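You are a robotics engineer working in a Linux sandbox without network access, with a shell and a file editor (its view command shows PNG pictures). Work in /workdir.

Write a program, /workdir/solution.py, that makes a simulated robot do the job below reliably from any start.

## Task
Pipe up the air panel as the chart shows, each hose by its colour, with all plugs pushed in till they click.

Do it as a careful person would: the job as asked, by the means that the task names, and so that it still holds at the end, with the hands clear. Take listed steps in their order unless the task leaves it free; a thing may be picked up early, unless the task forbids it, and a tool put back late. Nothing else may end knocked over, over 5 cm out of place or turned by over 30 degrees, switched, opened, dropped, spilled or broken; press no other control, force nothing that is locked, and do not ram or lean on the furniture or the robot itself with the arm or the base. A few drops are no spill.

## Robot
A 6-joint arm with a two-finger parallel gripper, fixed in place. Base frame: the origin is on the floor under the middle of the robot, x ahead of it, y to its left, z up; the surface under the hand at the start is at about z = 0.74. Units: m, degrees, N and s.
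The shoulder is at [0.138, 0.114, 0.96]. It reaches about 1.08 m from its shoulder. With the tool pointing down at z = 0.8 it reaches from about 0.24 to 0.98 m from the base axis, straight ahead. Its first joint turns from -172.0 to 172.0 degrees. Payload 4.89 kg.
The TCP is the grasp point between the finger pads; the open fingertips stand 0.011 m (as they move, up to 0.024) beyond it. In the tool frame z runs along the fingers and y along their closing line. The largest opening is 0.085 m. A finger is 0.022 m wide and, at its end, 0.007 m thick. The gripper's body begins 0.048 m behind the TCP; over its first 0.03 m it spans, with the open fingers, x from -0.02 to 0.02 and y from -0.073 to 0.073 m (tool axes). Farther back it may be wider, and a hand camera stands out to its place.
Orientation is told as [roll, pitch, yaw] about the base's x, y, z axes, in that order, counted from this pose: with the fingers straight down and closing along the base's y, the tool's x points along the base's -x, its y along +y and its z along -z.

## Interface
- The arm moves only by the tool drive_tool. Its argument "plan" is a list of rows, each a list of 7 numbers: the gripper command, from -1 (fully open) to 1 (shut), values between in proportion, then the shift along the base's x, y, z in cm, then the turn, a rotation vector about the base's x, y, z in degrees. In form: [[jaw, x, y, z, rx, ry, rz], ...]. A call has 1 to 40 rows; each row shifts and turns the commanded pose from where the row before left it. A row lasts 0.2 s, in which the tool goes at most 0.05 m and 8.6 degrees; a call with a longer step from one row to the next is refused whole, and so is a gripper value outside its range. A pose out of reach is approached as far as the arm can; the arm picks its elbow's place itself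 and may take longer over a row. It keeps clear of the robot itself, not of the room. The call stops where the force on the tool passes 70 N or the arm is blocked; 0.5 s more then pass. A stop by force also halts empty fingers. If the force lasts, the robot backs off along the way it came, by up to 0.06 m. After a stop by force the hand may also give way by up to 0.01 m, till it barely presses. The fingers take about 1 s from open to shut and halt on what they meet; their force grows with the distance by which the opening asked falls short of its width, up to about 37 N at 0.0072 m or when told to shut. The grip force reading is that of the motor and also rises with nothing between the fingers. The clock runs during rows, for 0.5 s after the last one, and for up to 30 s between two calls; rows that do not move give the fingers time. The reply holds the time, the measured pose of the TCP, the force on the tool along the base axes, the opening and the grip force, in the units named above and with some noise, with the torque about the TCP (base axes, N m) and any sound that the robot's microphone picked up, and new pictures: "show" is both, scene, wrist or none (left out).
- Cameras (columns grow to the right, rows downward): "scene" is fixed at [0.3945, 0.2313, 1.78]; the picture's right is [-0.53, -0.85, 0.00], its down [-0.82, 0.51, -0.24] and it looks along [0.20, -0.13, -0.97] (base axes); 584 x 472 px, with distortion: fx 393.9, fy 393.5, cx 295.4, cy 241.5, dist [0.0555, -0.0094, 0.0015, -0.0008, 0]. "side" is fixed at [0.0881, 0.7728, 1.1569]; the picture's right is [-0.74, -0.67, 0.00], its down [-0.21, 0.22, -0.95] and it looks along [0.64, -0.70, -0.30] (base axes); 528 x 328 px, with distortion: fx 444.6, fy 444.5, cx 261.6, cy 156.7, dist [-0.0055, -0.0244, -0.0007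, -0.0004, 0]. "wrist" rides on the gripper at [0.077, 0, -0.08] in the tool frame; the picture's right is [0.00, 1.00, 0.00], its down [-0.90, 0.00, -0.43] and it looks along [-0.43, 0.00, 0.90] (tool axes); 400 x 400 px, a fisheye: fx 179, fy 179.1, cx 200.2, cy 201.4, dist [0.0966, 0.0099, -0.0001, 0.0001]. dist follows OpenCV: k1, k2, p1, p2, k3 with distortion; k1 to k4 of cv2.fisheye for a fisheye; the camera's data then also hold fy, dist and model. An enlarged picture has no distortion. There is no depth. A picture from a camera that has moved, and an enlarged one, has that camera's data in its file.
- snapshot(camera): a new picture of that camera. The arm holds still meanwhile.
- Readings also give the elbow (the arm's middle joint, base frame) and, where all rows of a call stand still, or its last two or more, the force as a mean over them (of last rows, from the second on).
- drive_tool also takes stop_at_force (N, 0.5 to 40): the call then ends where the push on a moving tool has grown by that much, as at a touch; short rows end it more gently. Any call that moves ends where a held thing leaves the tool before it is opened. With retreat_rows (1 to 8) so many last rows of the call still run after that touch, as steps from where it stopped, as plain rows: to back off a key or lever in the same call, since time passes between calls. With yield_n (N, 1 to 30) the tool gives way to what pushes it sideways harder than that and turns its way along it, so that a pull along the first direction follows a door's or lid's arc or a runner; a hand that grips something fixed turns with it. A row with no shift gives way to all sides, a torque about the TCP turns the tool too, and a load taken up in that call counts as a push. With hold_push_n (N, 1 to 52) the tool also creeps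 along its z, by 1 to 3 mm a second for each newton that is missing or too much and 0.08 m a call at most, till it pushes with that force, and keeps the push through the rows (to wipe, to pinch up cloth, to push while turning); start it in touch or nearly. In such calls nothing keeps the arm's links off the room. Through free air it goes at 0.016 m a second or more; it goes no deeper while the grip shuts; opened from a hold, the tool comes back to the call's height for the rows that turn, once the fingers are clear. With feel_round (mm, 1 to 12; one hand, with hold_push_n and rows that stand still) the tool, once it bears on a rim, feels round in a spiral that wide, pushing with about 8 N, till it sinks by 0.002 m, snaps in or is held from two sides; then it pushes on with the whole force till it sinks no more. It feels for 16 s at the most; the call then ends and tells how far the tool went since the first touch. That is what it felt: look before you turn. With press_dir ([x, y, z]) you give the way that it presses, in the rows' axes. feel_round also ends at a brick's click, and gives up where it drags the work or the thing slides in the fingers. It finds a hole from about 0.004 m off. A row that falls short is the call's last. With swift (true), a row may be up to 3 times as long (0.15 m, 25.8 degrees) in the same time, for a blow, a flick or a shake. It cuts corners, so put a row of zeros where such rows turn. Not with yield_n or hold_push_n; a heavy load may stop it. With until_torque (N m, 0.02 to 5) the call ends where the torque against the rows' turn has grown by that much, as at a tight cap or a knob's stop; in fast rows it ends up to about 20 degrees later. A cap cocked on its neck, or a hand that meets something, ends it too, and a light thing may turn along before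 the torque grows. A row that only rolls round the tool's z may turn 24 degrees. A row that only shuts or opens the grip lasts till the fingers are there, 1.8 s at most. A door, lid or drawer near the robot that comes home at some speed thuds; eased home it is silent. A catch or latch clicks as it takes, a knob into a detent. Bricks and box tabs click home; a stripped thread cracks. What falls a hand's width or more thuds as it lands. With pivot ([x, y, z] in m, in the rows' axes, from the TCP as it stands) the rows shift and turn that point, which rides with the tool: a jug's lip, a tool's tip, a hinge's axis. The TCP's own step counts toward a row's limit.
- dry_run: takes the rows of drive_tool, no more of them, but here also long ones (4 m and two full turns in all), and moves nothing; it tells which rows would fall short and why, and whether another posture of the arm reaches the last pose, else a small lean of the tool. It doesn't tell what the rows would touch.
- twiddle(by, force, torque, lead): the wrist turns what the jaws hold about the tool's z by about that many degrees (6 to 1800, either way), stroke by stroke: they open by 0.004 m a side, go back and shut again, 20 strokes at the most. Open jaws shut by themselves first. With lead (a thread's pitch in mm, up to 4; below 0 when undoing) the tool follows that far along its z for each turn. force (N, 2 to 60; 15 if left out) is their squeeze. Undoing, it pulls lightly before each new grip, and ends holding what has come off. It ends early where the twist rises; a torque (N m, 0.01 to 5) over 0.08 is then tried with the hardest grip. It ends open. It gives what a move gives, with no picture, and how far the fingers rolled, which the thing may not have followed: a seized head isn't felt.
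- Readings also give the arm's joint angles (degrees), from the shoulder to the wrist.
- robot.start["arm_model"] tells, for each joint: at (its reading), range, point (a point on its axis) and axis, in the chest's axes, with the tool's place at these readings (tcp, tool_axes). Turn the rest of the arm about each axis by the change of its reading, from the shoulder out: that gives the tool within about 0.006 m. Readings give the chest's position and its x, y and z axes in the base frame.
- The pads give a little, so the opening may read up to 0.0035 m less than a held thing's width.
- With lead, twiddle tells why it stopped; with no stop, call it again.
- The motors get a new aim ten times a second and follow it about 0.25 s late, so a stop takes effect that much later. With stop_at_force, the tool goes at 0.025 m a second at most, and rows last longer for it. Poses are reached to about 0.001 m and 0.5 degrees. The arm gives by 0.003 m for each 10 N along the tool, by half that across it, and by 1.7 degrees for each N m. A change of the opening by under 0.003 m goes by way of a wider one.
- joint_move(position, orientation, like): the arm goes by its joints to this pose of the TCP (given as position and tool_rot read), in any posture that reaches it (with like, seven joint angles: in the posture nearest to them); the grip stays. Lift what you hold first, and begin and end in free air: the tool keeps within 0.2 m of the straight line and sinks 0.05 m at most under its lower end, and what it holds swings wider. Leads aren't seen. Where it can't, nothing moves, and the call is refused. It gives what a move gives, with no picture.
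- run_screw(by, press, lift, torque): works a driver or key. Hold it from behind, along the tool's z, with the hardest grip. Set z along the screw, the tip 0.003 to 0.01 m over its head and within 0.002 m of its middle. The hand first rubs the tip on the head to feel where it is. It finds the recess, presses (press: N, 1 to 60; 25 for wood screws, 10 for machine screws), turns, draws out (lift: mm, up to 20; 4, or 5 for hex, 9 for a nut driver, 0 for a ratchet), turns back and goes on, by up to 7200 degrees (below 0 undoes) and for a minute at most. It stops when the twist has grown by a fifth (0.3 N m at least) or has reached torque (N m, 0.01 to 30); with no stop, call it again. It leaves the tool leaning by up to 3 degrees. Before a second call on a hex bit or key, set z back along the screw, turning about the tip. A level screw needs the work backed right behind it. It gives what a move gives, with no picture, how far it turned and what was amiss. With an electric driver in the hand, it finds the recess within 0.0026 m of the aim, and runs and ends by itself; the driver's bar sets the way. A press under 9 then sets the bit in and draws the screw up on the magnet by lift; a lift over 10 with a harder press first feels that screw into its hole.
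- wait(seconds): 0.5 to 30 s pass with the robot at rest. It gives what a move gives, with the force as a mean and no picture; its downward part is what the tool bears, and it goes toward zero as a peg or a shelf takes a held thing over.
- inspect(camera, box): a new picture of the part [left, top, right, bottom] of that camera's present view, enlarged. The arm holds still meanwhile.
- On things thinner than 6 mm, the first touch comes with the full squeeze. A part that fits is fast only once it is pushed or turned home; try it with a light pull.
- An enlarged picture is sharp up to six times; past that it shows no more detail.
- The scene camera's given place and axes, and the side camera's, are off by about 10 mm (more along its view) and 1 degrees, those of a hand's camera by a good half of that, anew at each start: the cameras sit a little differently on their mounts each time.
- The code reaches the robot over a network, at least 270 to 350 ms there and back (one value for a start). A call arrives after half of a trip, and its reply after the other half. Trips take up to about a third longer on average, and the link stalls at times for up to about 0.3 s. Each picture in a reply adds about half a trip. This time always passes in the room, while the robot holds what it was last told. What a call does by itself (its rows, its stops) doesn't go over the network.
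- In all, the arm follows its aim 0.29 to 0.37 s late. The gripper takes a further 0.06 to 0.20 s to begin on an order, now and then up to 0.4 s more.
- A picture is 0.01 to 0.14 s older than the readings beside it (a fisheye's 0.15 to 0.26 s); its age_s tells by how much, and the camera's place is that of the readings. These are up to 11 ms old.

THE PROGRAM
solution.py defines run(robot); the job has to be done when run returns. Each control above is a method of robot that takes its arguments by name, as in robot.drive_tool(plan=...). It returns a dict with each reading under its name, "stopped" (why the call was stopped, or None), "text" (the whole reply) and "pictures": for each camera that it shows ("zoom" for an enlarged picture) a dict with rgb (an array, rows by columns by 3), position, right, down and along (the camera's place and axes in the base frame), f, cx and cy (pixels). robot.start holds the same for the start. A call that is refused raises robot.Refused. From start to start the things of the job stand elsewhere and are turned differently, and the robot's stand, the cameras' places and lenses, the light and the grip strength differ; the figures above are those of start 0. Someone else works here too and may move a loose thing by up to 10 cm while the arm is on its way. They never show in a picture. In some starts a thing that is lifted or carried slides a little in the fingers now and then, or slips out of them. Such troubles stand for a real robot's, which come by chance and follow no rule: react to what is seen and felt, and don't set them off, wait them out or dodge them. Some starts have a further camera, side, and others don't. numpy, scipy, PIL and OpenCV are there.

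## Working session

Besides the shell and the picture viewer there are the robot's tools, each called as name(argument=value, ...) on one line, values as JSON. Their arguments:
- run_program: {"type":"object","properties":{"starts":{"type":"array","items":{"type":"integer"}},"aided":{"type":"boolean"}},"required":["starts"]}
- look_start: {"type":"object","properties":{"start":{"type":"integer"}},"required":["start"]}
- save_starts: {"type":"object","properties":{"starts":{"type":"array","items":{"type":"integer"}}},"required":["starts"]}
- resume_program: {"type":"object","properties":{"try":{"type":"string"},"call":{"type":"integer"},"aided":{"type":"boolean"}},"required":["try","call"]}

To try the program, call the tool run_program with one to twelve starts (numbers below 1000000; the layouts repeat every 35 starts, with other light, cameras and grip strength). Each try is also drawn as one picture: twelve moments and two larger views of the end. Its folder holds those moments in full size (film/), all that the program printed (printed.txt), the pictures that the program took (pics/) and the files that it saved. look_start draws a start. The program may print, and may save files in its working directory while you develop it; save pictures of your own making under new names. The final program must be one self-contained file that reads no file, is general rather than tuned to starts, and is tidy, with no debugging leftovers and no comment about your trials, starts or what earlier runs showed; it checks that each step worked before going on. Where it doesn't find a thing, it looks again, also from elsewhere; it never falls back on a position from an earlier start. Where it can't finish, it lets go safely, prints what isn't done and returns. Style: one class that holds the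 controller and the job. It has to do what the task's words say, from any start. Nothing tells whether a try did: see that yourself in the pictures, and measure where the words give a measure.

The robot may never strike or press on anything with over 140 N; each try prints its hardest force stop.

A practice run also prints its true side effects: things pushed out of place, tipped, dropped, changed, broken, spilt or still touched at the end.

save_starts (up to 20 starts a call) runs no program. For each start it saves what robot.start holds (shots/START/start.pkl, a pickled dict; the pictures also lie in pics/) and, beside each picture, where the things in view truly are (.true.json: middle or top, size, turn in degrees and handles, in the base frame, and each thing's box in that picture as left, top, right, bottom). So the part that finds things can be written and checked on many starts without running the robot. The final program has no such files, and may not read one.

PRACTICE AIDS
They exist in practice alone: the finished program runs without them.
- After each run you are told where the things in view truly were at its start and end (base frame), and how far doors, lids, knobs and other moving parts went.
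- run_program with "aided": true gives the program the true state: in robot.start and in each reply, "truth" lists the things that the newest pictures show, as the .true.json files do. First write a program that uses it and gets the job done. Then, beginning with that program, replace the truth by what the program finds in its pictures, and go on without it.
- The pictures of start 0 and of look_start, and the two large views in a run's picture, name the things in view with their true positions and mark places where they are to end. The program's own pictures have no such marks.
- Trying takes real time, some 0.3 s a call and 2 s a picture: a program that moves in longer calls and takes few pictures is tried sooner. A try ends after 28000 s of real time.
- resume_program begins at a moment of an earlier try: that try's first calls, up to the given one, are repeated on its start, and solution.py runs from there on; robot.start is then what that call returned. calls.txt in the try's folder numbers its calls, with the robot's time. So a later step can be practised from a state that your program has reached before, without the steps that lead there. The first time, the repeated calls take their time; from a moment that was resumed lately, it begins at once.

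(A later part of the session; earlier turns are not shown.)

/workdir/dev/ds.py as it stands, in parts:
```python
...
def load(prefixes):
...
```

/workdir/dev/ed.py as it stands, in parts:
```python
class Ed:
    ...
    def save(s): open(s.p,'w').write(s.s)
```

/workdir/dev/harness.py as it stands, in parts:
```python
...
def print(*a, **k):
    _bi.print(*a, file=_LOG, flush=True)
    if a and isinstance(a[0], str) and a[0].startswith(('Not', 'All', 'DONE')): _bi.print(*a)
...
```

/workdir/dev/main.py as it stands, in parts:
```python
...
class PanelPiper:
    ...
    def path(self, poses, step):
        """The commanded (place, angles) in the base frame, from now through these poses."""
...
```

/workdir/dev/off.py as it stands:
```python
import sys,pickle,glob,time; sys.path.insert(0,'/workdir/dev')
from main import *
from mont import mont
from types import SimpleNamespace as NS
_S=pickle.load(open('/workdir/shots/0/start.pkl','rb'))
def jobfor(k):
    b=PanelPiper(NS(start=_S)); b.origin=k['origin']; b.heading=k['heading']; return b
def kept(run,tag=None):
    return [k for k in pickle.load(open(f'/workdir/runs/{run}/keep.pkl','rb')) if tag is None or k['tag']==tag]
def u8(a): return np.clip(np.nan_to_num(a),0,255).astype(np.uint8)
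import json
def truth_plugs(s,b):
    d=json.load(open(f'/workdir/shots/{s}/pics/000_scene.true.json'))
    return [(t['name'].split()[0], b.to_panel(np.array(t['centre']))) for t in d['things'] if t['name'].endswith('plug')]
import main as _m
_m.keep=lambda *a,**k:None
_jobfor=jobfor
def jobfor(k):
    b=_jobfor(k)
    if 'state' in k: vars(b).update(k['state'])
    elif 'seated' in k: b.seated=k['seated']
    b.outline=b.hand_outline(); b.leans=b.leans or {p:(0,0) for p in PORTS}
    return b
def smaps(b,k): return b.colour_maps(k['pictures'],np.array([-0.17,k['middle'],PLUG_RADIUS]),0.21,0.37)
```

run_program(starts=[300,301,302,303,304,305,306,307,308,309,310,311])

```text
start 300: the program ran to its end; ended at 696 s after 244 calls; force stops 0; side effects: none; picture: runs/031_start300/film.png
truly, at the start (base frame, m): black air hose middle [0.697, 0.546, 0.742]; black hose plug middle [0.654, 0.414, 0.747], turned 2.0 degrees; black hose plug middle [0.71, 0.408, 0.747], turned 4.0 degrees; black air hose middle [0.777, 0.537, 0.742]; black hose plug middle [0.756, 0.4, 0.747], turned 10.0 degrees; black hose plug middle [0.812, 0.403, 0.747], turned 13.0 degrees; blue air hose middle [0.721, -0.066, 0.742]; blue hose plug middle [0.655, 0.054, 0.747], turned 12.0 degrees; blue hose plug middle [0.708, 0.073, 0.747], turned -13.0 degrees; white air hose middle [0.716, 0.234, 0.743]; white hose plug middle [0.695, 0.319, 0.747], turned -57.0 degrees; white hose plug middle [0.75, 0.314, 0.747], turned -123.0 degrees; blue air hose middle [0.812, -0.1, 0.742]; blue hose plug middle [0.781, 0.036, 0.747], turned -173.0 degrees; blue hose plug middle [0.837, 0.035, 0.747], turned -173.0 degrees; red air hose middle [0.822, 0.335, 0.746]
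truly, at the end (base frame, m): black air hose middle [0.77, 0.407, 0.76]; black hose plug middle [0.874, 0.241, 0.78], turned -94.0 degrees; black hose plug middle [0.874, 0.57, 0.78], turned -90.0 degrees; black air hose middle [0.75, 0.391, 0.755]; black hose plug middle [0.874, 0.283, 0.78], turned -92.0 degrees; black hose plug middle [0.874, 0.495, 0.78], turned -91.0 degrees; blue air hose middle [0.773, 0.027, 0.764]; blue hose plug middle [0.874, 0.199, 0.78], turned 92.0 degrees; blue hose plug middle [0.874, -0.145, 0.78], turned 102.0 degrees; white air hose middle [0.795, 0.096, 0.771]; white hose plug middle [0.874, 0.157, 0.78], turned -90.0 degrees; white hose plug middle [0.874, 0.035, 0.78], turned -105.0 degrees; blue air hose middle [0.744, 0.035, 0.759]; blue hose plug middle [0.874, 0.115, 0.779], turned 152.0 degrees; blue hose plug middle [0.873, -0.039, 0.78], turned -79.0 degrees; red air hose middle [0.819, 0.364, 0.756]
All hoses are plugged in.

start 301: the program ran to its end; ended at 658 s after 221 calls; force stops 0; side effects: none; picture: runs/031_start301/film.png
truly, at the start (base frame, m): black air hose middle [0.578, 0.537, 0.742]; black hose plug middle [0.507, 0.418, 0.747], turned 155.0 degrees; black hose plug middle [0.559, 0.4, 0.747], turned -6.0 degrees; black air hose middle [0.613, 0.572, 0.745]; black hose plug middle [0.618, 0.428, 0.747], turned 8.0 degrees; black hose plug middle [0.666, 0.452, 0.747], turned 122.0 degrees; blue air hose middle [0.535, -0.121, 0.742]; blue hose plug middle [0.487, 0.009, 0.747], turned -161.0 degrees; blue hose plug middle [0.542, 0.017, 0.747], turned -162.0 degrees; white air hose middle [0.511, 0.199, 0.743]; white hose plug middle [0.509, 0.286, 0.747], turned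 -70.0 degrees; white hose plug middle [0.562, 0.27, 0.747], turned -136.0 degrees; blue air hose middle [0.694, -0.019, 0.742]; blue hose plug middle [0.62, 0.088, 0.747], turned -137.0 degrees; blue hose plug middle [0.666, 0.121, 0.747], turned -139.0 degrees; red air hose middle [0.68, 0.318, 0.746]
truly, at the end (base frame, m): black air hose middle [0.62, 0.405, 0.761]; black hose plug middle [0.723, 0.241, 0.781], turned 65.0 degrees; black hose plug middle [0.724, 0.57, 0.78], turned -97.0 degrees; black air hose middle [0.599, 0.389, 0.756]; black hose plug middle [0.724, 0.283, 0.78], turned -170.0 degrees; black hose plug middle [0.724, 0.495, 0.78], turned 92.0 degrees; blue air hose middle [0.624, 0.027, 0.762]; blue hose plug middle [0.724, 0.199, 0.78], turned 90.0 degrees; blue hose plug middle [0.724, -0.145, 0.78], turned -138.0 degrees; white air hose middle [0.645, 0.096, 0.77]; white hose plug middle [0.724, 0.157, 0.78], turned 91.0 degrees; white hose plug middle [0.724, 0.035, 0.78], turned -91.0 degrees; blue air hose middle [0.596, 0.051, 0.756]; blue hose plug middle [0.724, 0.115, 0.78], turned 93.0 degrees; blue hose plug middle [0.724, -0.04, 0.78], turned -94.0 degrees; red air hose middle [0.668, 0.361, 0.759]
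All hoses are plugged in.

start 302: the program ran to its end; ended at 611 s after 209 calls; force stops 0; side effects: none; picture: runs/031_start302/film.png
truly, at the start (base frame, m): black air hose middle [0.607, 0.515, 0.743]; black hose plug middle [0.579, 0.378, 0.747], turned 14.0 degrees; black hose plug middle [0.639, 0.38, 0.748], turned -102.0 degrees; black air hose middle [0.657, 0.414, 0.742]; black hose plug middle [0.577, 0.3, 0.747], turned -7.0 degrees; black hose plug middle [0.63, 0.279, 0.747], turned 18.0 degrees; blue air hose middle [0.546, -0.157, 0.742]; blue hose plug middle [0.508, -0.023, 0.747], turned -165.0 degrees; blue hose plug middle [0.564, -0.019, 0.747], turned -166.0 degrees; white air hose middle [0.59, 0.126, 0.743]; white hose plug middle [0.564, 0.209, 0.747], turned -50.0 degrees; white hose plug middle [0.62, 0.208, 0.747], turned -91.0 degrees; blue air hose middle [0.665, -0.213, 0.742]; blue hose plug middle [0.589, -0.097, 0.747], turned -148.0 degrees; blue hose plug middle [0.641, -0.076, 0.747], turned -149.0 degrees; red air hose middle [0.671, 0.218, 0.747]
truly, at the end (base frame, m): black air hose middle [0.603, 0.309, 0.755]; black hose plug middle [0.724, 0.183, 0.78], turned -98.0 degrees; black hose plug middle [0.724, 0.395, 0.78], turned -91.0 degrees; black air hose middle [0.62, 0.305, 0.761]; black hose plug middle [0.724, 0.141, 0.781], turned -67.0 degrees; black hose plug middle [0.724, 0.47, 0.78], turned 121.0 degrees; blue air hose middle [0.623, -0.073, 0.765]; blue hose plug middle [0.724, 0.099, 0.78], turned 80.0 degrees; blue hose plug middle [0.724, -0.245, 0.78], turned 91.0 degrees; white air hose middle [0.646, -0.005, 0.767]; white hose plug middle [0.724, 0.057,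 0.78], turned 90.0 degrees; white hose plug middle [0.724, -0.065, 0.78], turned 37.0 degrees; blue air hose middle [0.594, -0.065, 0.757]; blue hose plug middle [0.724, 0.015, 0.78], turned 103.0 degrees; blue hose plug middle [0.724, -0.14, 0.78], turned -93.0 degrees; red air hose middle [0.674, 0.253, 0.763]
All hoses are plugged in.

start 303: the program ran to its end; ended at 585 s after 197 calls; force stops 0; side effects: none; picture: runs/031_start303/film.png
truly, at the start (base frame, m): black air hose middle [0.718, 0.627, 0.742]; black hose plug middle [0.611, 0.54, 0.747], turned -32.0 degrees; black hose plug middle [0.654, 0.505, 0.747], turned -29.0 degrees; black air hose middle [0.685, 0.556, 0.745]; black hose plug middle [0.635, 0.429, 0.747], turned -3.0 degrees; black hose plug middle [0.69, 0.42, 0.747], turned -6.0 degrees; blue air hose middle [0.685, -0.089, 0.744]; blue hose plug middle [0.599, 0.017, 0.747], turned 24.0 degrees; blue hose plug middle [0.645, 0.045, 0.747], turned 23.0 degrees; white air hose middle [0.62, 0.19, 0.743]; white hose plug middle [0.578, 0.266, 0.747], turned -42.0 degrees; white hose plug middle [0.633, 0.276, 0.747], turned -108.0 degrees; blue air hose middle [0.678, -0.089, 0.744]; blue hose plug middle [0.725, 0.043, 0.747], turned 126.0 degrees; blue hose plug middle [0.765, 0.015, 0.747], turned 147.0 degrees; red air hose middle [0.763, 0.378, 0.746]
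truly, at the end (base frame, m): black air hose middle [0.72, 0.457, 0.761]; black hose plug middle [0.824, 0.291, 0.78], turned -83.0 degrees; black hose plug middle [0.824, 0.62, 0.78], turned -90.0 degrees; black air hose middle [0.706, 0.441, 0.756]; black hose plug middle [0.824, 0.333, 0.78], turned -90.0 degrees; black hose plug middle [0.824, 0.545, 0.78], turned -91.0 degrees; blue air hose middle [0.723, 0.076, 0.764]; blue hose plug middle [0.824, 0.249, 0.78], turned 75.0 degrees; blue hose plug middle [0.824, -0.095, 0.78], turned -97.0 degrees; white air hose middle [0.746, 0.145, 0.767]; white hose plug middle [0.824, 0.207, 0.78], turned 91.0 degrees; white hose plug middle [0.824, 0.085, 0.78], turned 87.0 degrees; blue air hose middle [0.694, 0.087, 0.757]; blue hose plug middle [0.824, 0.165, 0.78], turned -97.0 degrees; blue hose plug middle [0.824, 0.01, 0.78], turned -80.0 degrees; red air hose middle [0.768, 0.412, 0.759]
All hoses are plugged in.

start 304: the program ran to its end; ended at 615 s after 211 calls; force stops 0; side effects: none; picture: runs/031_start304/film.png
truly, at the start (base frame, m): black air hose middle [0.675, 0.609, 0.742]; black hose plug middle [0.676, 0.471, 0.747], turned 16.0 degrees; black hose plug middle [0.73, 0.482, 0.747], turned 29.0 degrees; black air hose middle [0.698, 0.474, 0.744]; black hose plug middle [0.641, 0.35, 0.747], turned -9.0 degrees; black hose plug middle [0.696, 0.337, 0.747], turned -8.0 degrees; blue air hose middle [0.602, -0.107, 0.742]; blue hose plug middle [0.608, 0.032, 0.747], turned 177.0 degrees; blue hose plug middle [0.662, 0.018, 0.747], turned 176.0 degrees; white air hose middle [0.658, 0.13, 0.743]; white hose plug middle [0.639, 0.211, 0.747], turned -40.0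 degrees; white hose plug middle [0.695, 0.213, 0.747], turned -158.0 degrees; blue air hose middle [0.696, -0.054, 0.742]; blue hose plug middle [0.682, 0.088, 0.747], turned -143.0 degrees; blue hose plug middle [0.736, 0.073, 0.747], turned 170.0 degrees; red air hose middle [0.788, 0.317, 0.746]
truly, at the end (base frame, m): black air hose middle [0.699, 0.394, 0.756]; black hose plug middle [0.824, 0.283, 0.78], turned -98.0 degrees; black hose plug middle [0.824, 0.495, 0.78], turned -92.0 degrees; black air hose middle [0.718, 0.406, 0.759]; black hose plug middle [0.824, 0.241, 0.78], turned -88.0 degrees; black hose plug middle [0.824, 0.57, 0.78], turned -91.0 degrees; blue air hose middle [0.723, 0.027, 0.764]; blue hose plug middle [0.824, 0.199, 0.78], turned -80.0 degrees; blue hose plug middle [0.824, -0.145, 0.78], turned 92.0 degrees; white air hose middle [0.747, 0.101, 0.766]; white hose plug middle [0.824, 0.157, 0.78], turned 96.0 degrees; white hose plug middle [0.824, 0.035, 0.78], turned -100.0 degrees; blue air hose middle [0.695, 0.024, 0.757]; blue hose plug middle [0.824, 0.115, 0.78], turned -84.0 degrees; blue hose plug middle [0.824, -0.04, 0.78], turned 93.0 degrees; red air hose middle [0.769, 0.36, 0.759]
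All hoses are plugged in.

start 305: the program ran to its end; ended at 641 s after 226 calls; force stops 0; side effects: none; picture: runs/031_start305/film.png
truly, at the start (base frame, m): black air hose middle [0.626, 0.589, 0.742]; black hose plug middle [0.564, 0.466, 0.747], turned -4.0 degrees; black hose plug middle [0.618, 0.451, 0.747], turned -2.0 degrees; black air hose middle [0.639, 0.49, 0.743]; black hose plug middle [0.637, 0.351, 0.747], turned 18.0 degrees; black hose plug middle [0.691, 0.366, 0.747], turned 27.0 degrees; blue air hose middle [0.615, -0.165, 0.742]; blue hose plug middle [0.629, -0.027, 0.747], turned 176.0 degrees; blue hose plug middle [0.683, -0.044, 0.747], turned 172.0 degrees; white air hose middle [0.678, 0.199, 0.743]; white hose plug middle [0.673, 0.286, 0.747], turned -57.0 degrees; white hose plug middle [0.727, 0.271, 0.747], turned -32.0 degrees; blue air hose middle [0.723, -0.01, 0.742]; blue hose plug middle [0.643, 0.103, 0.747], turned -143.0 degrees; blue hose plug middle [0.695, 0.125, 0.747], turned -147.0 degrees; red air hose middle [0.735, 0.321, 0.749]
truly, at the end (base frame, m): black air hose middle [0.67, 0.406, 0.761]; black hose plug middle [0.774, 0.241, 0.78], turned 94.0 degrees; black hose plug middle [0.774, 0.57, 0.78], turned -84.0 degrees; black air hose middle [0.656, 0.389, 0.755]; black hose plug middle [0.774, 0.283, 0.78], turned -91.0 degrees; black hose plug middle [0.774, 0.495, 0.78], turned 117.0 degrees; blue air hose middle [0.644, 0.033, 0.756]; blue hose plug middle [0.774, 0.115, 0.78], turned -90.0 degrees; blue hose plug middle [0.774, -0.04, 0.78], turned 95.0 degrees; white air hose middle [0.696, 0.095, 0.766]; white hose plug middle [0.774, 0.157, 0.78],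 turned 90.0 degrees; white hose plug middle [0.774, 0.035, 0.78], turned -93.0 degrees; blue air hose middle [0.673, 0.027, 0.763]; blue hose plug middle [0.774, 0.199, 0.78], turned 92.0 degrees; blue hose plug middle [0.773, -0.145, 0.781], turned -76.0 degrees; red air hose middle [0.719, 0.361, 0.762]
All hoses are plugged in.

start 306: the program ran to its end; ended at 667 s after 235 calls; force stops 0; side effects: none; picture: runs/031_start306/film.png
truly, at the start (base frame, m): black air hose middle [0.69, 0.437, 0.742]; black hose plug middle [0.592, 0.34, 0.747], turned 11.0 degrees; black hose plug middle [0.638, 0.309, 0.747], turned -2.0 degrees; black air hose middle [0.733, 0.538, 0.744]; black hose plug middle [0.727, 0.4, 0.747], turned -17.0 degrees; black hose plug middle [0.78, 0.408, 0.747], turned 29.0 degrees; blue air hose middle [0.582, -0.11, 0.742]; blue hose plug middle [0.591, 0.029, 0.747], turned 169.0 degrees; blue hose plug middle [0.645, 0.014, 0.747], turned 177.0 degrees; white air hose middle [0.595, 0.099, 0.743]; white hose plug middle [0.586, 0.186, 0.747], turned -87.0 degrees; white hose plug middle [0.64, 0.174, 0.747], turned -113.0 degrees; blue air hose middle [0.783, -0.2, 0.742]; blue hose plug middle [0.72, -0.077, 0.747], turned -154.0 degrees; blue hose plug middle [0.774, -0.062, 0.747], turned -155.0 degrees; red air hose middle [0.776, 0.281, 0.746]
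truly, at the end (base frame, m): black air hose middle [0.744, 0.361, 0.763]; black hose plug middle [0.824, 0.191, 0.78], turned 96.0 degrees; black hose plug middle [0.824, 0.52, 0.78], turned -90.0 degrees; black air hose middle [0.7, 0.346, 0.756]; black hose plug middle [0.824, 0.233, 0.781], turned 80.0 degrees; black hose plug middle [0.824, 0.445, 0.78], turned 105.0 degrees; blue air hose middle [0.724, -0.023, 0.763]; blue hose plug middle [0.824, 0.149, 0.78], turned 93.0 degrees; blue hose plug middle [0.824, -0.195, 0.78], turned 94.0 degrees; white air hose middle [0.746, 0.045, 0.768]; white hose plug middle [0.824, 0.107, 0.78], turned 85.0 degrees; white hose plug middle [0.824, -0.015, 0.78], turned 90.0 degrees; blue air hose middle [0.693, -0.013, 0.758]; blue hose plug middle [0.824, 0.065, 0.78], turned 92.0 degrees; blue hose plug middle [0.824, -0.09, 0.78], turned -100.0 degrees; red air hose middle [0.769, 0.313, 0.757]
All hoses are plugged in.

start 307: the program ran to its end; ended at 1013 s after 383 calls; force stops 0; side effects: none; picture: runs/031_start307/film.png
truly, at the start (base frame, m): black air hose middle [0.672, 0.455, 0.743]; black hose plug middle [0.614, 0.33, 0.747], turned 163.0 degrees; black hose plug middle [0.668, 0.317, 0.747], turned 166.0 degrees; black air hose middle [0.736, 0.542, 0.744]; black hose plug middle [0.75, 0.418, 0.747], turned 25.0 degrees; black hose plug middle [0.793, 0.407, 0.747], turned 16.0 degrees; blue air hose middle [0.544, -0.153, 0.731]; blue hose plug middle [0.583, -0.021, 0.747], turned 149.0 degrees; blue hose plug middle [0.632, -0.05, 0.747], turned 148.0 degrees; white air hose middle [0.687, 0.068, 0.743]; white hose plug middle [0.65, 0.147, 0.747], turned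 -60.0 degrees; white hose plug middle [0.706, 0.153, 0.747], turned -93.0 degrees; blue air hose middle [0.739, -0.075, 0.743]; blue hose plug middle [0.674, 0.048, 0.747], turned 148.0 degrees; blue hose plug middle [0.727, 0.064, 0.747], turned -136.0 degrees; red air hose middle [0.768, 0.29, 0.746]
truly, at the end (base frame, m): black air hose middle [0.72, 0.357, 0.76]; black hose plug middle [0.824, 0.191, 0.78], turned -89.0 degrees; black hose plug middle [0.824, 0.52, 0.78], turned -90.0 degrees; black air hose middle [0.717, 0.336, 0.759]; black hose plug middle [0.824, 0.445, 0.78], turned 92.0 degrees; black hose plug middle [0.824, 0.233, 0.78], turned 91.0 degrees; blue air hose middle [0.725, 0.006, 0.764]; blue hose plug middle [0.824, 0.065, 0.78], turned 90.0 degrees; blue hose plug middle [0.823, -0.09, 0.779], turned 91.0 degrees; white air hose middle [0.745, 0.04, 0.771]; white hose plug middle [0.823, 0.106, 0.78], turned 90.0 degrees; white hose plug middle [0.822, -0.015, 0.78], turned -74.0 degrees; blue air hose middle [0.757, -0.022, 0.778]; blue hose plug middle [0.824, 0.149, 0.78], turned -88.0 degrees; blue hose plug middle [0.823, -0.195, 0.779], turned -83.0 degrees; red air hose middle [0.769, 0.314, 0.756]
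Not done: the right hose is not fully home in VAC.

start 308: the program ran to its end; ended at 614 s after 209 calls; force stops 0; side effects: none; picture: runs/031_start308/film.png
truly, at the start (base frame, m): black air hose middle [0.616, 0.566, 0.743]; black hose plug middle [0.58, 0.436, 0.747], turned -12.0 degrees; black hose plug middle [0.63, 0.425, 0.747], turned 4.0 degrees; black air hose middle [0.58, 0.432, 0.742]; black hose plug middle [0.511, 0.312, 0.747], turned 150.0 degrees; black hose plug middle [0.564, 0.293, 0.747], turned 2.0 degrees; blue air hose middle [0.511, -0.178, 0.742]; blue hose plug middle [0.503, -0.04, 0.747], turned -178.0 degrees; blue hose plug middle [0.558, -0.048, 0.747], turned -179.0 degrees; white air hose middle [0.483, 0.083, 0.743]; white hose plug middle [0.498, 0.169, 0.747], turned -109.0 degrees; white hose plug middle [0.547, 0.142, 0.747], turned -156.0 degrees; blue air hose middle [0.693, -0.149, 0.742]; blue hose plug middle [0.622, -0.034, 0.747], turned -147.0 degrees; blue hose plug middle [0.672, -0.009, 0.747], turned -148.0 degrees; red air hose middle [0.672, 0.261, 0.75]
truly, at the end (base frame, m): black air hose middle [0.603, 0.347, 0.756]; black hose plug middle [0.724, 0.233, 0.78], turned 103.0 degrees; black hose plug middle [0.724, 0.445, 0.78], turned 104.0 degrees; black air hose middle [0.619, 0.359, 0.762]; black hose plug middle [0.724, 0.191, 0.78], turned 91.0 degrees; black hose plug middle [0.724, 0.52, 0.78], turned -94.0 degrees; blue air hose middle [0.623, -0.023, 0.763]; blue hose plug middle [0.724, 0.149, 0.78], turned 76.0 degrees; blue hose plug middle [0.724, -0.195, 0.78], turned 165.0 degrees; white air hose middle [0.646, 0.045, 0.768]; white hose plug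 middle [0.724, 0.107, 0.78], turned 92.0 degrees; white hose plug middle [0.724, -0.015, 0.78], turned 94.0 degrees; blue air hose middle [0.595, -0.006, 0.755]; blue hose plug middle [0.724, 0.065, 0.78], turned 92.0 degrees; blue hose plug middle [0.724, -0.09, 0.78], turned 94.0 degrees; red air hose middle [0.667, 0.314, 0.762]
All hoses are plugged in.

start 309: the program ran to its end; ended at 625 s after 209 calls; force stops 0; side effects: none; picture: runs/031_start309/film.png
truly, at the start (base frame, m): black air hose middle [0.674, 0.471, 0.744]; black hose plug middle [0.602, 0.352, 0.747], turned 157.0 degrees; black hose plug middle [0.653, 0.335, 0.747], turned 162.0 degrees; black air hose middle [0.733, 0.459, 0.742]; black hose plug middle [0.712, 0.322, 0.747], turned -1.0 degrees; black hose plug middle [0.766, 0.325, 0.747], turned 166.0 degrees; blue air hose middle [0.623, -0.139, 0.742]; blue hose plug middle [0.583, -0.007, 0.747], turned -164.0 degrees; blue hose plug middle [0.639, -0.002, 0.747], turned -165.0 degrees; white air hose middle [0.679, 0.095, 0.743]; white hose plug middle [0.65, 0.177, 0.747], turned -54.0 degrees; white hose plug middle [0.706, 0.178, 0.747], turned -120.0 degrees; blue air hose middle [0.767, -0.085, 0.742]; blue hose plug middle [0.718, 0.045, 0.747], turned -155.0 degrees; blue hose plug middle [0.774, 0.054, 0.747], turned -160.0 degrees; red air hose middle [0.769, 0.306, 0.746]
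truly, at the end (base frame, m): black air hose middle [0.746, 0.356, 0.767]; black hose plug middle [0.824, 0.52, 0.78], turned -90.0 degrees; black hose plug middle [0.824, 0.191, 0.78], turned -12.0 degrees; black air hose middle [0.699, 0.34, 0.755]; black hose plug middle [0.824, 0.233, 0.78], turned 96.0 degrees; black hose plug middle [0.824, 0.445, 0.78], turned 94.0 degrees; blue air hose middle [0.723, -0.021, 0.763]; blue hose plug middle [0.824, 0.149, 0.78], turned 90.0 degrees; blue hose plug middle [0.824, -0.195, 0.78], turned 60.0 degrees; white air hose middle [0.746, 0.044, 0.768]; white hose plug middle [0.824, 0.107, 0.78], turned 91.0 degrees; white hose plug middle [0.824, -0.015, 0.78], turned -92.0 degrees; blue air hose middle [0.694, -0.013, 0.755]; blue hose plug middle [0.824, 0.065, 0.78], turned -95.0 degrees; blue hose plug middle [0.824, -0.09, 0.78], turned -101.0 degrees; red air hose middle [0.782, 0.296, 0.754]
All hoses are plugged in.

start 310: the program ran to its end; ended at 767 s after 259 calls; force stops 0; side effects: none; picture: runs/031_start310/film.png
truly, at the start (base frame, m): black air hose middle [0.575, 0.588, 0.742]; black hose plug middle [0.487, 0.481, 0.747], turned -20.0 degrees; black hose plug middle [0.537, 0.455, 0.747], turned -18.0 degrees; black air hose middle [0.693, 0.692, 0.742]; black hose plug middle [0.645, 0.562, 0.747], turned -1.0 degrees; black hose plug middle [0.701, 0.554, 0.747], turned 1.0 degrees; blue air hose middle [0.615, 0.085, 0.742]; blue hose plug middle [0.594, 0.222, 0.747], turned -163.0 degrees; blue hose plug middle [0.65, 0.219, 0.747], turned -12.0 degrees; white air hose middle [0.512, 0.293, 0.743]; white hose plug middle [0.474, 0.371, 0.747], turned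 -45.0 degrees; white hose plug middle [0.529, 0.379, 0.747], turned -111.0 degrees; blue air hose middle [0.682, -0.003, 0.743]; blue hose plug middle [0.603, 0.109, 0.747], turned -161.0 degrees; blue hose plug middle [0.66, 0.135, 0.747], turned 14.0 degrees; red air hose middle [0.69, 0.416, 0.746]
truly, at the end (base frame, m): black air hose middle [0.62, 0.507, 0.76]; black hose plug middle [0.724, 0.341, 0.78], turned -89.0 degrees; black hose plug middle [0.724, 0.67, 0.78], turned -90.0 degrees; black air hose middle [0.617, 0.489, 0.757]; black hose plug middle [0.724, 0.595, 0.78], turned 93.0 degrees; black hose plug middle [0.724, 0.383, 0.78], turned 94.0 degrees; blue air hose middle [0.61, 0.176, 0.758]; blue hose plug middle [0.723, 0.215, 0.781], turned 19.0 degrees; blue hose plug middle [0.723, 0.061, 0.78], turned -87.0 degrees; white air hose middle [0.647, 0.196, 0.764]; white hose plug middle [0.724, 0.257, 0.78], turned 91.0 degrees; white hose plug middle [0.724, 0.135, 0.78], turned -93.0 degrees; blue air hose middle [0.675, 0.129, 0.773]; blue hose plug middle [0.723, 0.299, 0.779], turned 96.0 degrees; blue hose plug middle [0.724, -0.045, 0.78], turned -90.0 degrees; red air hose middle [0.668, 0.461, 0.759]
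All hoses are plugged in.

start 311: the program ran to its end; ended at 753 s after 255 calls; force stops 0; side effects: none; picture: runs/031_start311/film.png
truly, at the start (base frame, m): black air hose middle [0.683, 0.551, 0.742]; black hose plug middle [0.635, 0.421, 0.747], turned -1.0 degrees; black hose plug middle [0.69, 0.412, 0.747], turned 1.0 degrees; black air hose middle [0.811, 0.585, 0.742]; black hose plug middle [0.805, 0.446, 0.747], turned 17.0 degrees; black hose plug middle [0.86, 0.455, 0.747], turned 19.0 degrees; blue air hose middle [0.628, -0.154, 0.742]; blue hose plug middle [0.639, -0.016, 0.747], turned 166.0 degrees; blue hose plug middle [0.693, -0.032, 0.747], turned 169.0 degrees; white air hose middle [0.724, 0.246, 0.743]; white hose plug middle [0.725, 0.333, 0.747], turned -72.0 degrees; white hose plug middle [0.778, 0.315, 0.747], turned -137.0 degrees; blue air hose middle [0.765, -0.151, 0.742]; blue hose plug middle [0.802, -0.017, 0.747], turned 163.0 degrees; blue hose plug middle [0.852, -0.043, 0.747], turned 162.0 degrees; red air hose middle [0.839, 0.307, 0.749]
truly, at the end (base frame, m): black air hose middle [0.77, 0.406, 0.76]; black hose plug middle [0.874, 0.241, 0.78], turned -91.0 degrees; black hose plug middle [0.874, 0.57, 0.78], turned -91.0 degrees; black air hose middle [0.749, 0.39, 0.756]; black hose plug middle [0.874, 0.283, 0.78], turned -90.0 degrees; black hose plug middle [0.873, 0.495, 0.78], turned -87.0 degrees; blue air hose middle [0.773, 0.026, 0.764]; blue hose plug middle [0.874, 0.199, 0.78], turned 88.0 degrees; blue hose plug middle [0.874, -0.145, 0.78], turned 102.0 degrees; white air hose middle [0.797, 0.095, 0.765]; white hose plug middle [0.874, 0.157, 0.78],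 turned 91.0 degrees; white hose plug middle [0.874, 0.035, 0.78], turned -79.0 degrees; blue air hose middle [0.746, 0.046, 0.76]; blue hose plug middle [0.874, 0.115, 0.78], turned 13.0 degrees; blue hose plug middle [0.874, -0.04, 0.78], turned -87.0 degrees; red air hose middle [0.817, 0.356, 0.761]
All hoses are plugged in.
```

View /workdir/runs/031_start307/film.png

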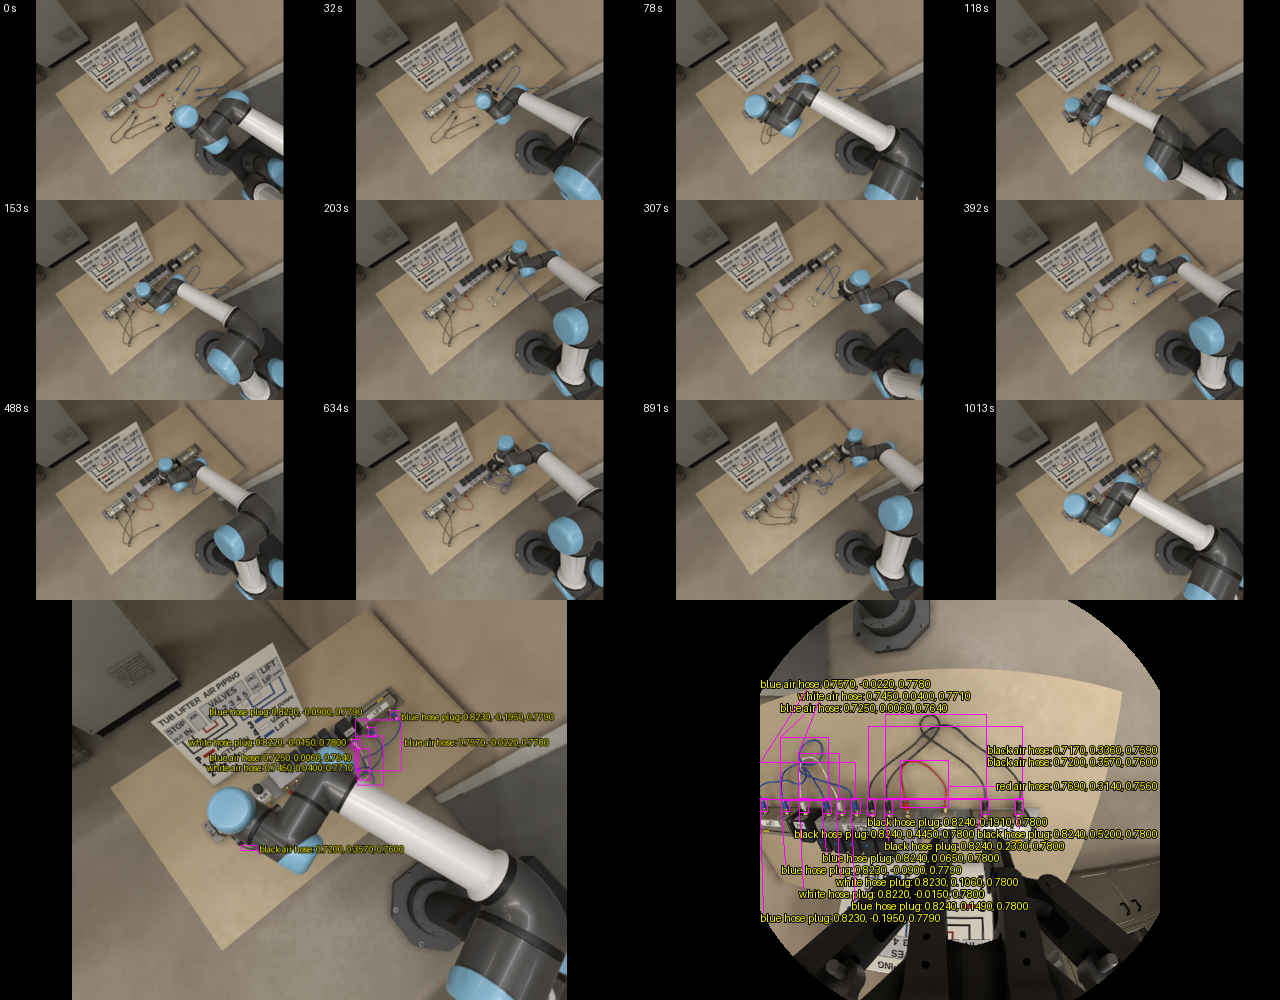

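```bash
cd /workdir/runs/031_start307; ls; ls film pics | head -30; ls pics | wc -l; head -c 1500 calls.txt; echo; tail -n 12 calls.txt | cut -c1-400
```

```text
calls.txt
film
film.png
pics
printed.txt
solution.py
film:
00_0s.png
01_32s.png
02_78s.png
03_118s.png
04_153s.png
05_203s.png
06_307s.png
07_392s.png
08_488s.png
09_634s.png
10_891s.png
11_1013s.png

pics:
000_scene.json
000_scene.png
000_side.json
000_side.png
000_wrist.json
000_wrist.png
004_zoom.json
004_zoom.png
006_zoom.json
006_zoom.png
009_zoom.json
009_zoom.png
011_zoom.json
011_zoom.png
014_zoom.json
210
1 1.8 s drive_tool
2 8.3 s drive_tool
3 8.6 s inspect
4 11.8 s drive_tool
5 12.1 s inspect
6 15.0 s drive_tool
7 15.3 s inspect
8 19.8 s drive_tool
9 20.1 s inspect
10 23.3 s drive_tool
11 23.6 s inspect
12 27.8 s drive_tool
13 28.1 s inspect
14 31.7 s drive_tool
15 32.0 s inspect
16 36.4 s drive_tool
17 36.8 s inspect
18 40.8 s drive_tool
19 41.1 s inspect
20 41.6 s inspect
21 49.8 s drive_tool
22 50.2 s inspect
23 51.6 s drive_tool
24 53.8 s drive_tool
25 57.9 s drive_tool
26 59.4 s drive_tool
27 66.4 s drive_tool
28 68.5 s drive_tool
29 72.3 s drive_tool
30 73.8 s drive_tool
31 75.6 s drive_tool
32 78.1 s drive_tool
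33 78.4 s inspect
34 78.9 s inspect
35 87.8 s drive_tool
36 88.2 s inspect
37 89.6 s drive_tool
38 91.7 s drive_tool
39 95.8 s drive_tool
40 97.3 s drive_tool
41 111.8 s drive_tool
42 113.9 s drive_tool
43 117.9 s drive_tool
44 119.8 s drive_tool
45 121.5 s drive_tool
46 124.1 s drive_tool
47 124.4 s inspect
48 124.9 s inspect
49 133.7 s drive_tool
50 134.0 s inspect
51 135.5 s drive_tool
52 137.6 s drive_tool
53 141.7 s drive_tool
54 143.2 s drive_tool
55 152.5 s drive_tool
56 154.6 s drive_tool
57 158.8 s drive_tool
58 160.1 s drive_tool
59 161.8 s drive_tool
60 164.3 s drive_tool
61 164.6 s inspect
62 165.1 s inspect
63 173.6 s drive_tool
64 173.9 s inspect
65 174.6 s inspect
66 182.4 s drive_tool
67 182.8 s inspect
68 184.2 s drive_tool
69 186.4 s drive_tool
70 190.5 s drive_tool
71 192.0 s drive_tool
72 202.5 s drive_tool
73 204.6 s drive_tool
74 209.0 s d
372 989.8 s drive_tool
373 991.9 s drive_tool
374 993.8 s drive_tool
375 997.8 s drive_tool
376 999.1 s drive_tool
377 1000.8 s drive_tool
378 1003.5 s drive_tool
379 1003.8 s inspect
380 1004.3 s inspect
381 1011.9 s drive_tool
382 1012.2 s inspect
383 1012.7 s inspect
```

```bash
cd /workdir/runs/031_start307; python3 - <<'E'
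import json,glob,os
from PIL import Image, ImageDraw
fs=sorted(glob.glob('pics/*_zoom.json'))
rows=[]
for f in fs:
    d=json.load(open(f)); 
    rows.append((f,d))
print(rows[0][1].keys())
for f,d in rows:
    p=d.get('position'); 
    print(os.path.basename(f)[:3],[round(x,2) for x in p],Image.open(f[:-4]+'png').size,end=' | ')
E
sed -n 1,60p /workdir/dev/sv.py
```

```text
dict_keys(['position', 'right', 'down', 'along', 'f', 'cx', 'cy', 'age_s'])
004 [0.62, 0.45, 0.93] (400, 400) | 006 [0.62, 0.16, 0.93] (400, 400) | 009 [0.62, -0.11, 0.93] (400, 400) | 011 [0.69, 0.17, 0.89] (400, 400) | 014 [0.68, 0.11, 0.91] (400, 400) | 016 [0.68, 0.24, 0.91] (400, 400) | 019 [0.68, 0.23, 0.91] (400, 400) | 021 [0.68, 0.1, 0.91] (400, 400) | 024 [0.65, 0.39, 1.12] (400, 400) | 025 [0.65, 0.39, 1.12] (400, 400) | 028 [0.75, 0.42, 0.98] (400, 400) | 043 [0.64, 0.4, 1.12] (400, 400) | 044 [0.64, 0.4, 1.12] (400, 400) | 047 [0.66, 0.3, 0.98] (400, 400) | 061 [0.65, 0.4, 1.12] (400, 400) | 063 [0.65, 0.4, 1.12] (400, 400) | 066 [0.76, 0.17, 0.98] (400, 400) | 080 [0.65, 0.39, 1.12] (400, 400) | 081 [0.65, 0.39, 1.12] (400, 400) | 084 [0.65, -0.04, 1.12] (400, 400) | 085 [0.65, -0.04, 1.12] (400, 400) | 087 [0.63, -0.05, 0.98] (400, 400) | 101 [0.65, -0.04, 1.12] (400, 400) | 102 [0.65, -0.04, 1.12] (400, 400) | 104 [0.56, -0.1, 0.98] (400, 400) | 115 [0.64, -0.03, 1.12] (400, 400) | 116 [0.64, -0.03, 1.12] (400, 400) | 119 [0.57, -0.11, 0.98] (400, 400) | 129 [0.65, 0.03, 1.12] (400, 400) | 130 [0.65, 0.03, 1.12] (400, 400) | 133 [0.57, -0.08, 0.98] (400, 400) | 143 [0.65, 0.03, 1.12] (400, 400) | 144 [0.65, 0.03, 1.12] (400, 400) | 146 [0.57, -0.15, 0.98] (400, 400) | 156 [0.65, -0.11, 1.12] (400, 400) | 157 [0.65, -0.11, 1.12] (400, 400) | 160 [0.71, 0.15, 0.98] (400, 400) | 172 [0.65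, -0.03, 1.12] (400, 400) | 173 [0.65, -0.03, 1.12] (400, 400) | 176 [0.73, 0.06, 0.98] (400, 400) | 188 [0.65, -0.04, 1.12] (400, 400) | 189 [0.65, -0.04, 1.12] (400, 400) | 191 [0.71, -0.02, 0.98] (400, 400) | 204 [0.65, -0.04, 1.12] (400, 400) | 205 [0.65, -0.04, 1.12] (400, 400) | 207 [0.59, -0.19, 0.98] (400, 400) | 219 [0.65, -0.04, 1.12] (400, 400) | 220 [0.65, -0.04, 1.12] (400, 400) | 222 [0.83, 0.03, 0.98] (400, 400) | 224 [0.79, -0.04, 0.98] (400, 400) | 226 [0.65, -0.04, 1.12] (400, 400) | 227 [0.65, -0.04, 1.12] (400, 400) | 230 [0.83, 0.03, 0.98] (400, 400) | 232 [0.78, -0.05, 0.98] (400, 400) | 234 [0.65, 0.04, 1.12] (400, 400) | 235 [0.65, 0.04, 1.12] (400, 400) | 237 [0.71, -0.01, 0.98] (400, 400) | 239 [0.65, 0.03, 1.12] (400, 400) | 240 [0.65, 0.03, 1.12] (400, 400) | 242 [0.78, -0.06, 0.98] (400, 400) | 244 [0.65, -0.11, 1.12] (400, 400) | 245 [0.65, -0.11, 1.12] (400, 400) | 248 [0.83, 0.03, 0.98] (400, 400) | 250 [0.79, -0.03, 0.98] (400, 400) | 257 [0.65, -0.11, 1.12] (400, 400) | 258 [0.65, -0.11, 1.12] (400, 400) | 268 [0.64, -0.11, 1.12] (400, 400) | 269 [0.64, -0.11, 1.12] (400, 400) | 278 [0.65, -0.1, 1.12] (400, 400) | 279 [0.65, -0.1, 1.12] (400, 400) | 281 [0.83, 0.04, 0.98] (400, 400) | 283 [0.79, -0.03, 0.98] (400, 400) | 291 [0.65, -0.04, 1.12] (400, 400) | 292 [0.65, -0.04, 1.12] (400, 400) | 301 [0.64, -0.03, 1.12] (400, 400) | 302 [0.64, -0.03, 1.12] (400, 400) | 312 [0.65, -0.03, 1.12] (400, 400) | 313 [0.65, -0.03, 1.12] (400, 400) | 315 [0.74, -0.07, 0.98] (400, 400) | 322 [0.64, 0.39, 1.12] (400, 400) | 323 [0.64, 0.39, 1.12] (400, 400) | 326 [0.79, 0.41, 0.98] (400, 400) | 337 [0.65, 0.4, 1.12] (400, 400) | 338 [0.65, 0.4, 1.12] (400, 400) | 341 [0.62, 0.24, 0.98] (400, 400) | 352 [0.64, 0.4, 1.12] (400, 400) | 353 [0.64, 0.4, 1.12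] (400, 400) | 355 [0.65, -0.03, 1.12] (400, 400) | 356 [0.65, -0.03, 1.12] (400, 400) | 359 [0.78, -0.05, 0.98] (400, 400) | 368 [0.64, -0.04, 1.12] (400, 400) | 369 [0.64, -0.04, 1.12] (400, 400) | 371 [0.79, -0.12, 0.98] (400, 400) | 389 [0.65, -0.03, 1.12] (400, 400) | 390 [0.65, -0.03, 1.12] (400, 400) | 399 [0.65, -0.03, 1.12] (400, 400) | 400 [0.65, -0.03, 1.12] (400, 400) | 403 [0.79, 0.02, 0.98] (400, 400) | 427 [0.65, -0.03, 1.12] (400, 400) | 428 [0.65, -0.03, 1.12] (400, 400) | 430 [0.65, 0.4, 1.12] (400, 400) | 431 [0.65, 0.4, 1.12] (400, 400) | # sv.py run tag [call numbers (nearest at or after)] : montage of kept pictures; RUN:call picks another run
from off import *
run,tag=sys.argv[1:3]; ks=kept(run,tag)
if len(sys.argv)>3:
    pick=[]
    for a in sys.argv[3:]:
        if ':' in a: run,a=a.split(':'); ks=kept(run,tag)
        pick.append((run,ks[int(a[1:])] if a[0]=='i' else next((k for k in ks if k['call']>=int(a)),ks[-1])))
else: pick=[(run,k) for k in ks]
out=[]
for run,k in pick:
    b=jobfor(k)
    if tag=='survey':
        g=b.grid(np.array([-0.14,k['middle'],0.007]),-X,-Y,0.17,0.3,0.001 if len(pick)<=4 else 0.0012 if len(pick)<=9 else 0.0016); im=u8(b.rectify(k['pictures'],g))
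    else: im=cv2.resize(k['pictures'][0]['rgb'],(300,300))
    im=np.ascontiguousarray(im); cv2.putText(im,f"{run[9:]}#{k['call']} {k.get('port','')}",(5,im.shape[0]-8),0,0.5,(255,255,0),1); out.append(im)
mont(out,(2 if len(pick)<=4 else 3 if len(pick)<=9 else 4) if tag=='survey' else 5,out=f'/tmp/{tag}.png')
```

```bash
cd /workdir/runs/031_start307; python3 - <<'E'
from PIL import Image, ImageDraw
pairs=[(84,85),(101,102),(156,157),(172,173),(188,189),(204,205),(219,220),(257,258),(291,292),(312,313),(368,369),(427,428)]
W=Image.new('RGB',(3*600,4*300))
for i,(a,b) in enumerate(pairs):
    for j,n in enumerate((a,b)):
        im=Image.open(f'pics/{n:03d}_zoom.png').convert('RGB').resize((300,300),Image.LANCZOS)
        ImageDraw.Draw(im).text((4,4),str(n),fill=(255,255,0))
        W.paste(im,((i%3)*600+j*300,(i//3)*300))
W.save('/tmp/m307.png')
W=Image.new('RGB',(1600,800))
for j,n in enumerate((427,428)):
    W.paste(Image.open(f'pics/{n:03d}_zoom.png').convert('RGB').resize((800,800),Image.LANCZOS),(j*800,0))
W.save('/tmp/e307.png')
E
```

```text
(no output)
```

View /tmp/m307.png

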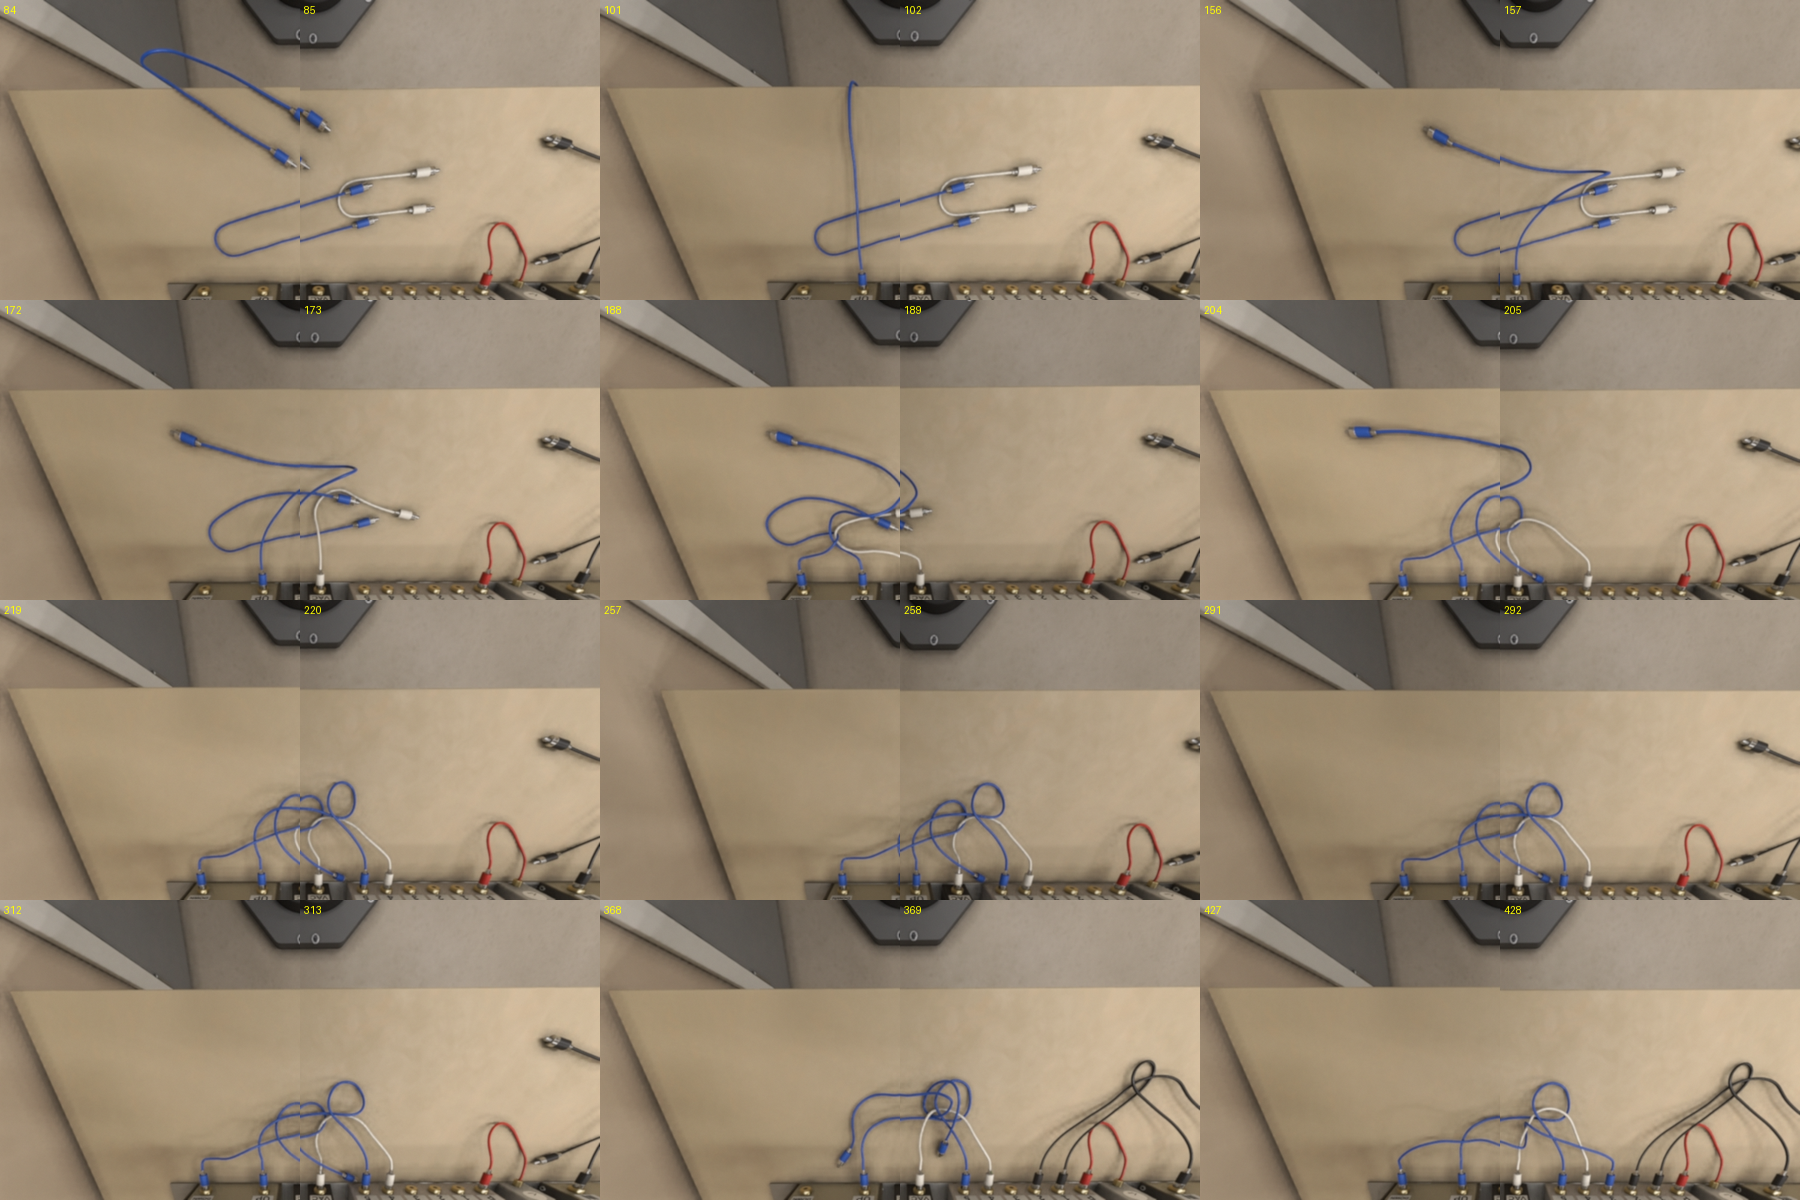

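```bash
cd /workdir/runs/031_start307; python3 - <<'E'
from PIL import Image, ImageDraw
items=[(85,(0,170,220,390)),(157,(40,170,260,390)),(173,(0,180,220,400)),(176,(0,0,400,400)),(191,(0,0,400,400)),(205,(0,180,220,400)),(369,(0,180,220,400)),(428,(0,180,220,400))]
W=Image.new('RGB',(4*440,2*440))
for i,(n,box) in enumerate(items):
    im=Image.open(f'pics/{n:03d}_zoom.png').convert('RGB').crop(box).resize((440,440),Image.LANCZOS)
    ImageDraw.Draw(im).text((4,4),str(n),fill=(255,255,0))
    W.paste(im,((i%4)*440,(i//4)*440))
W.save('/tmp/e307.png')
E
```

```text
(no output)
```

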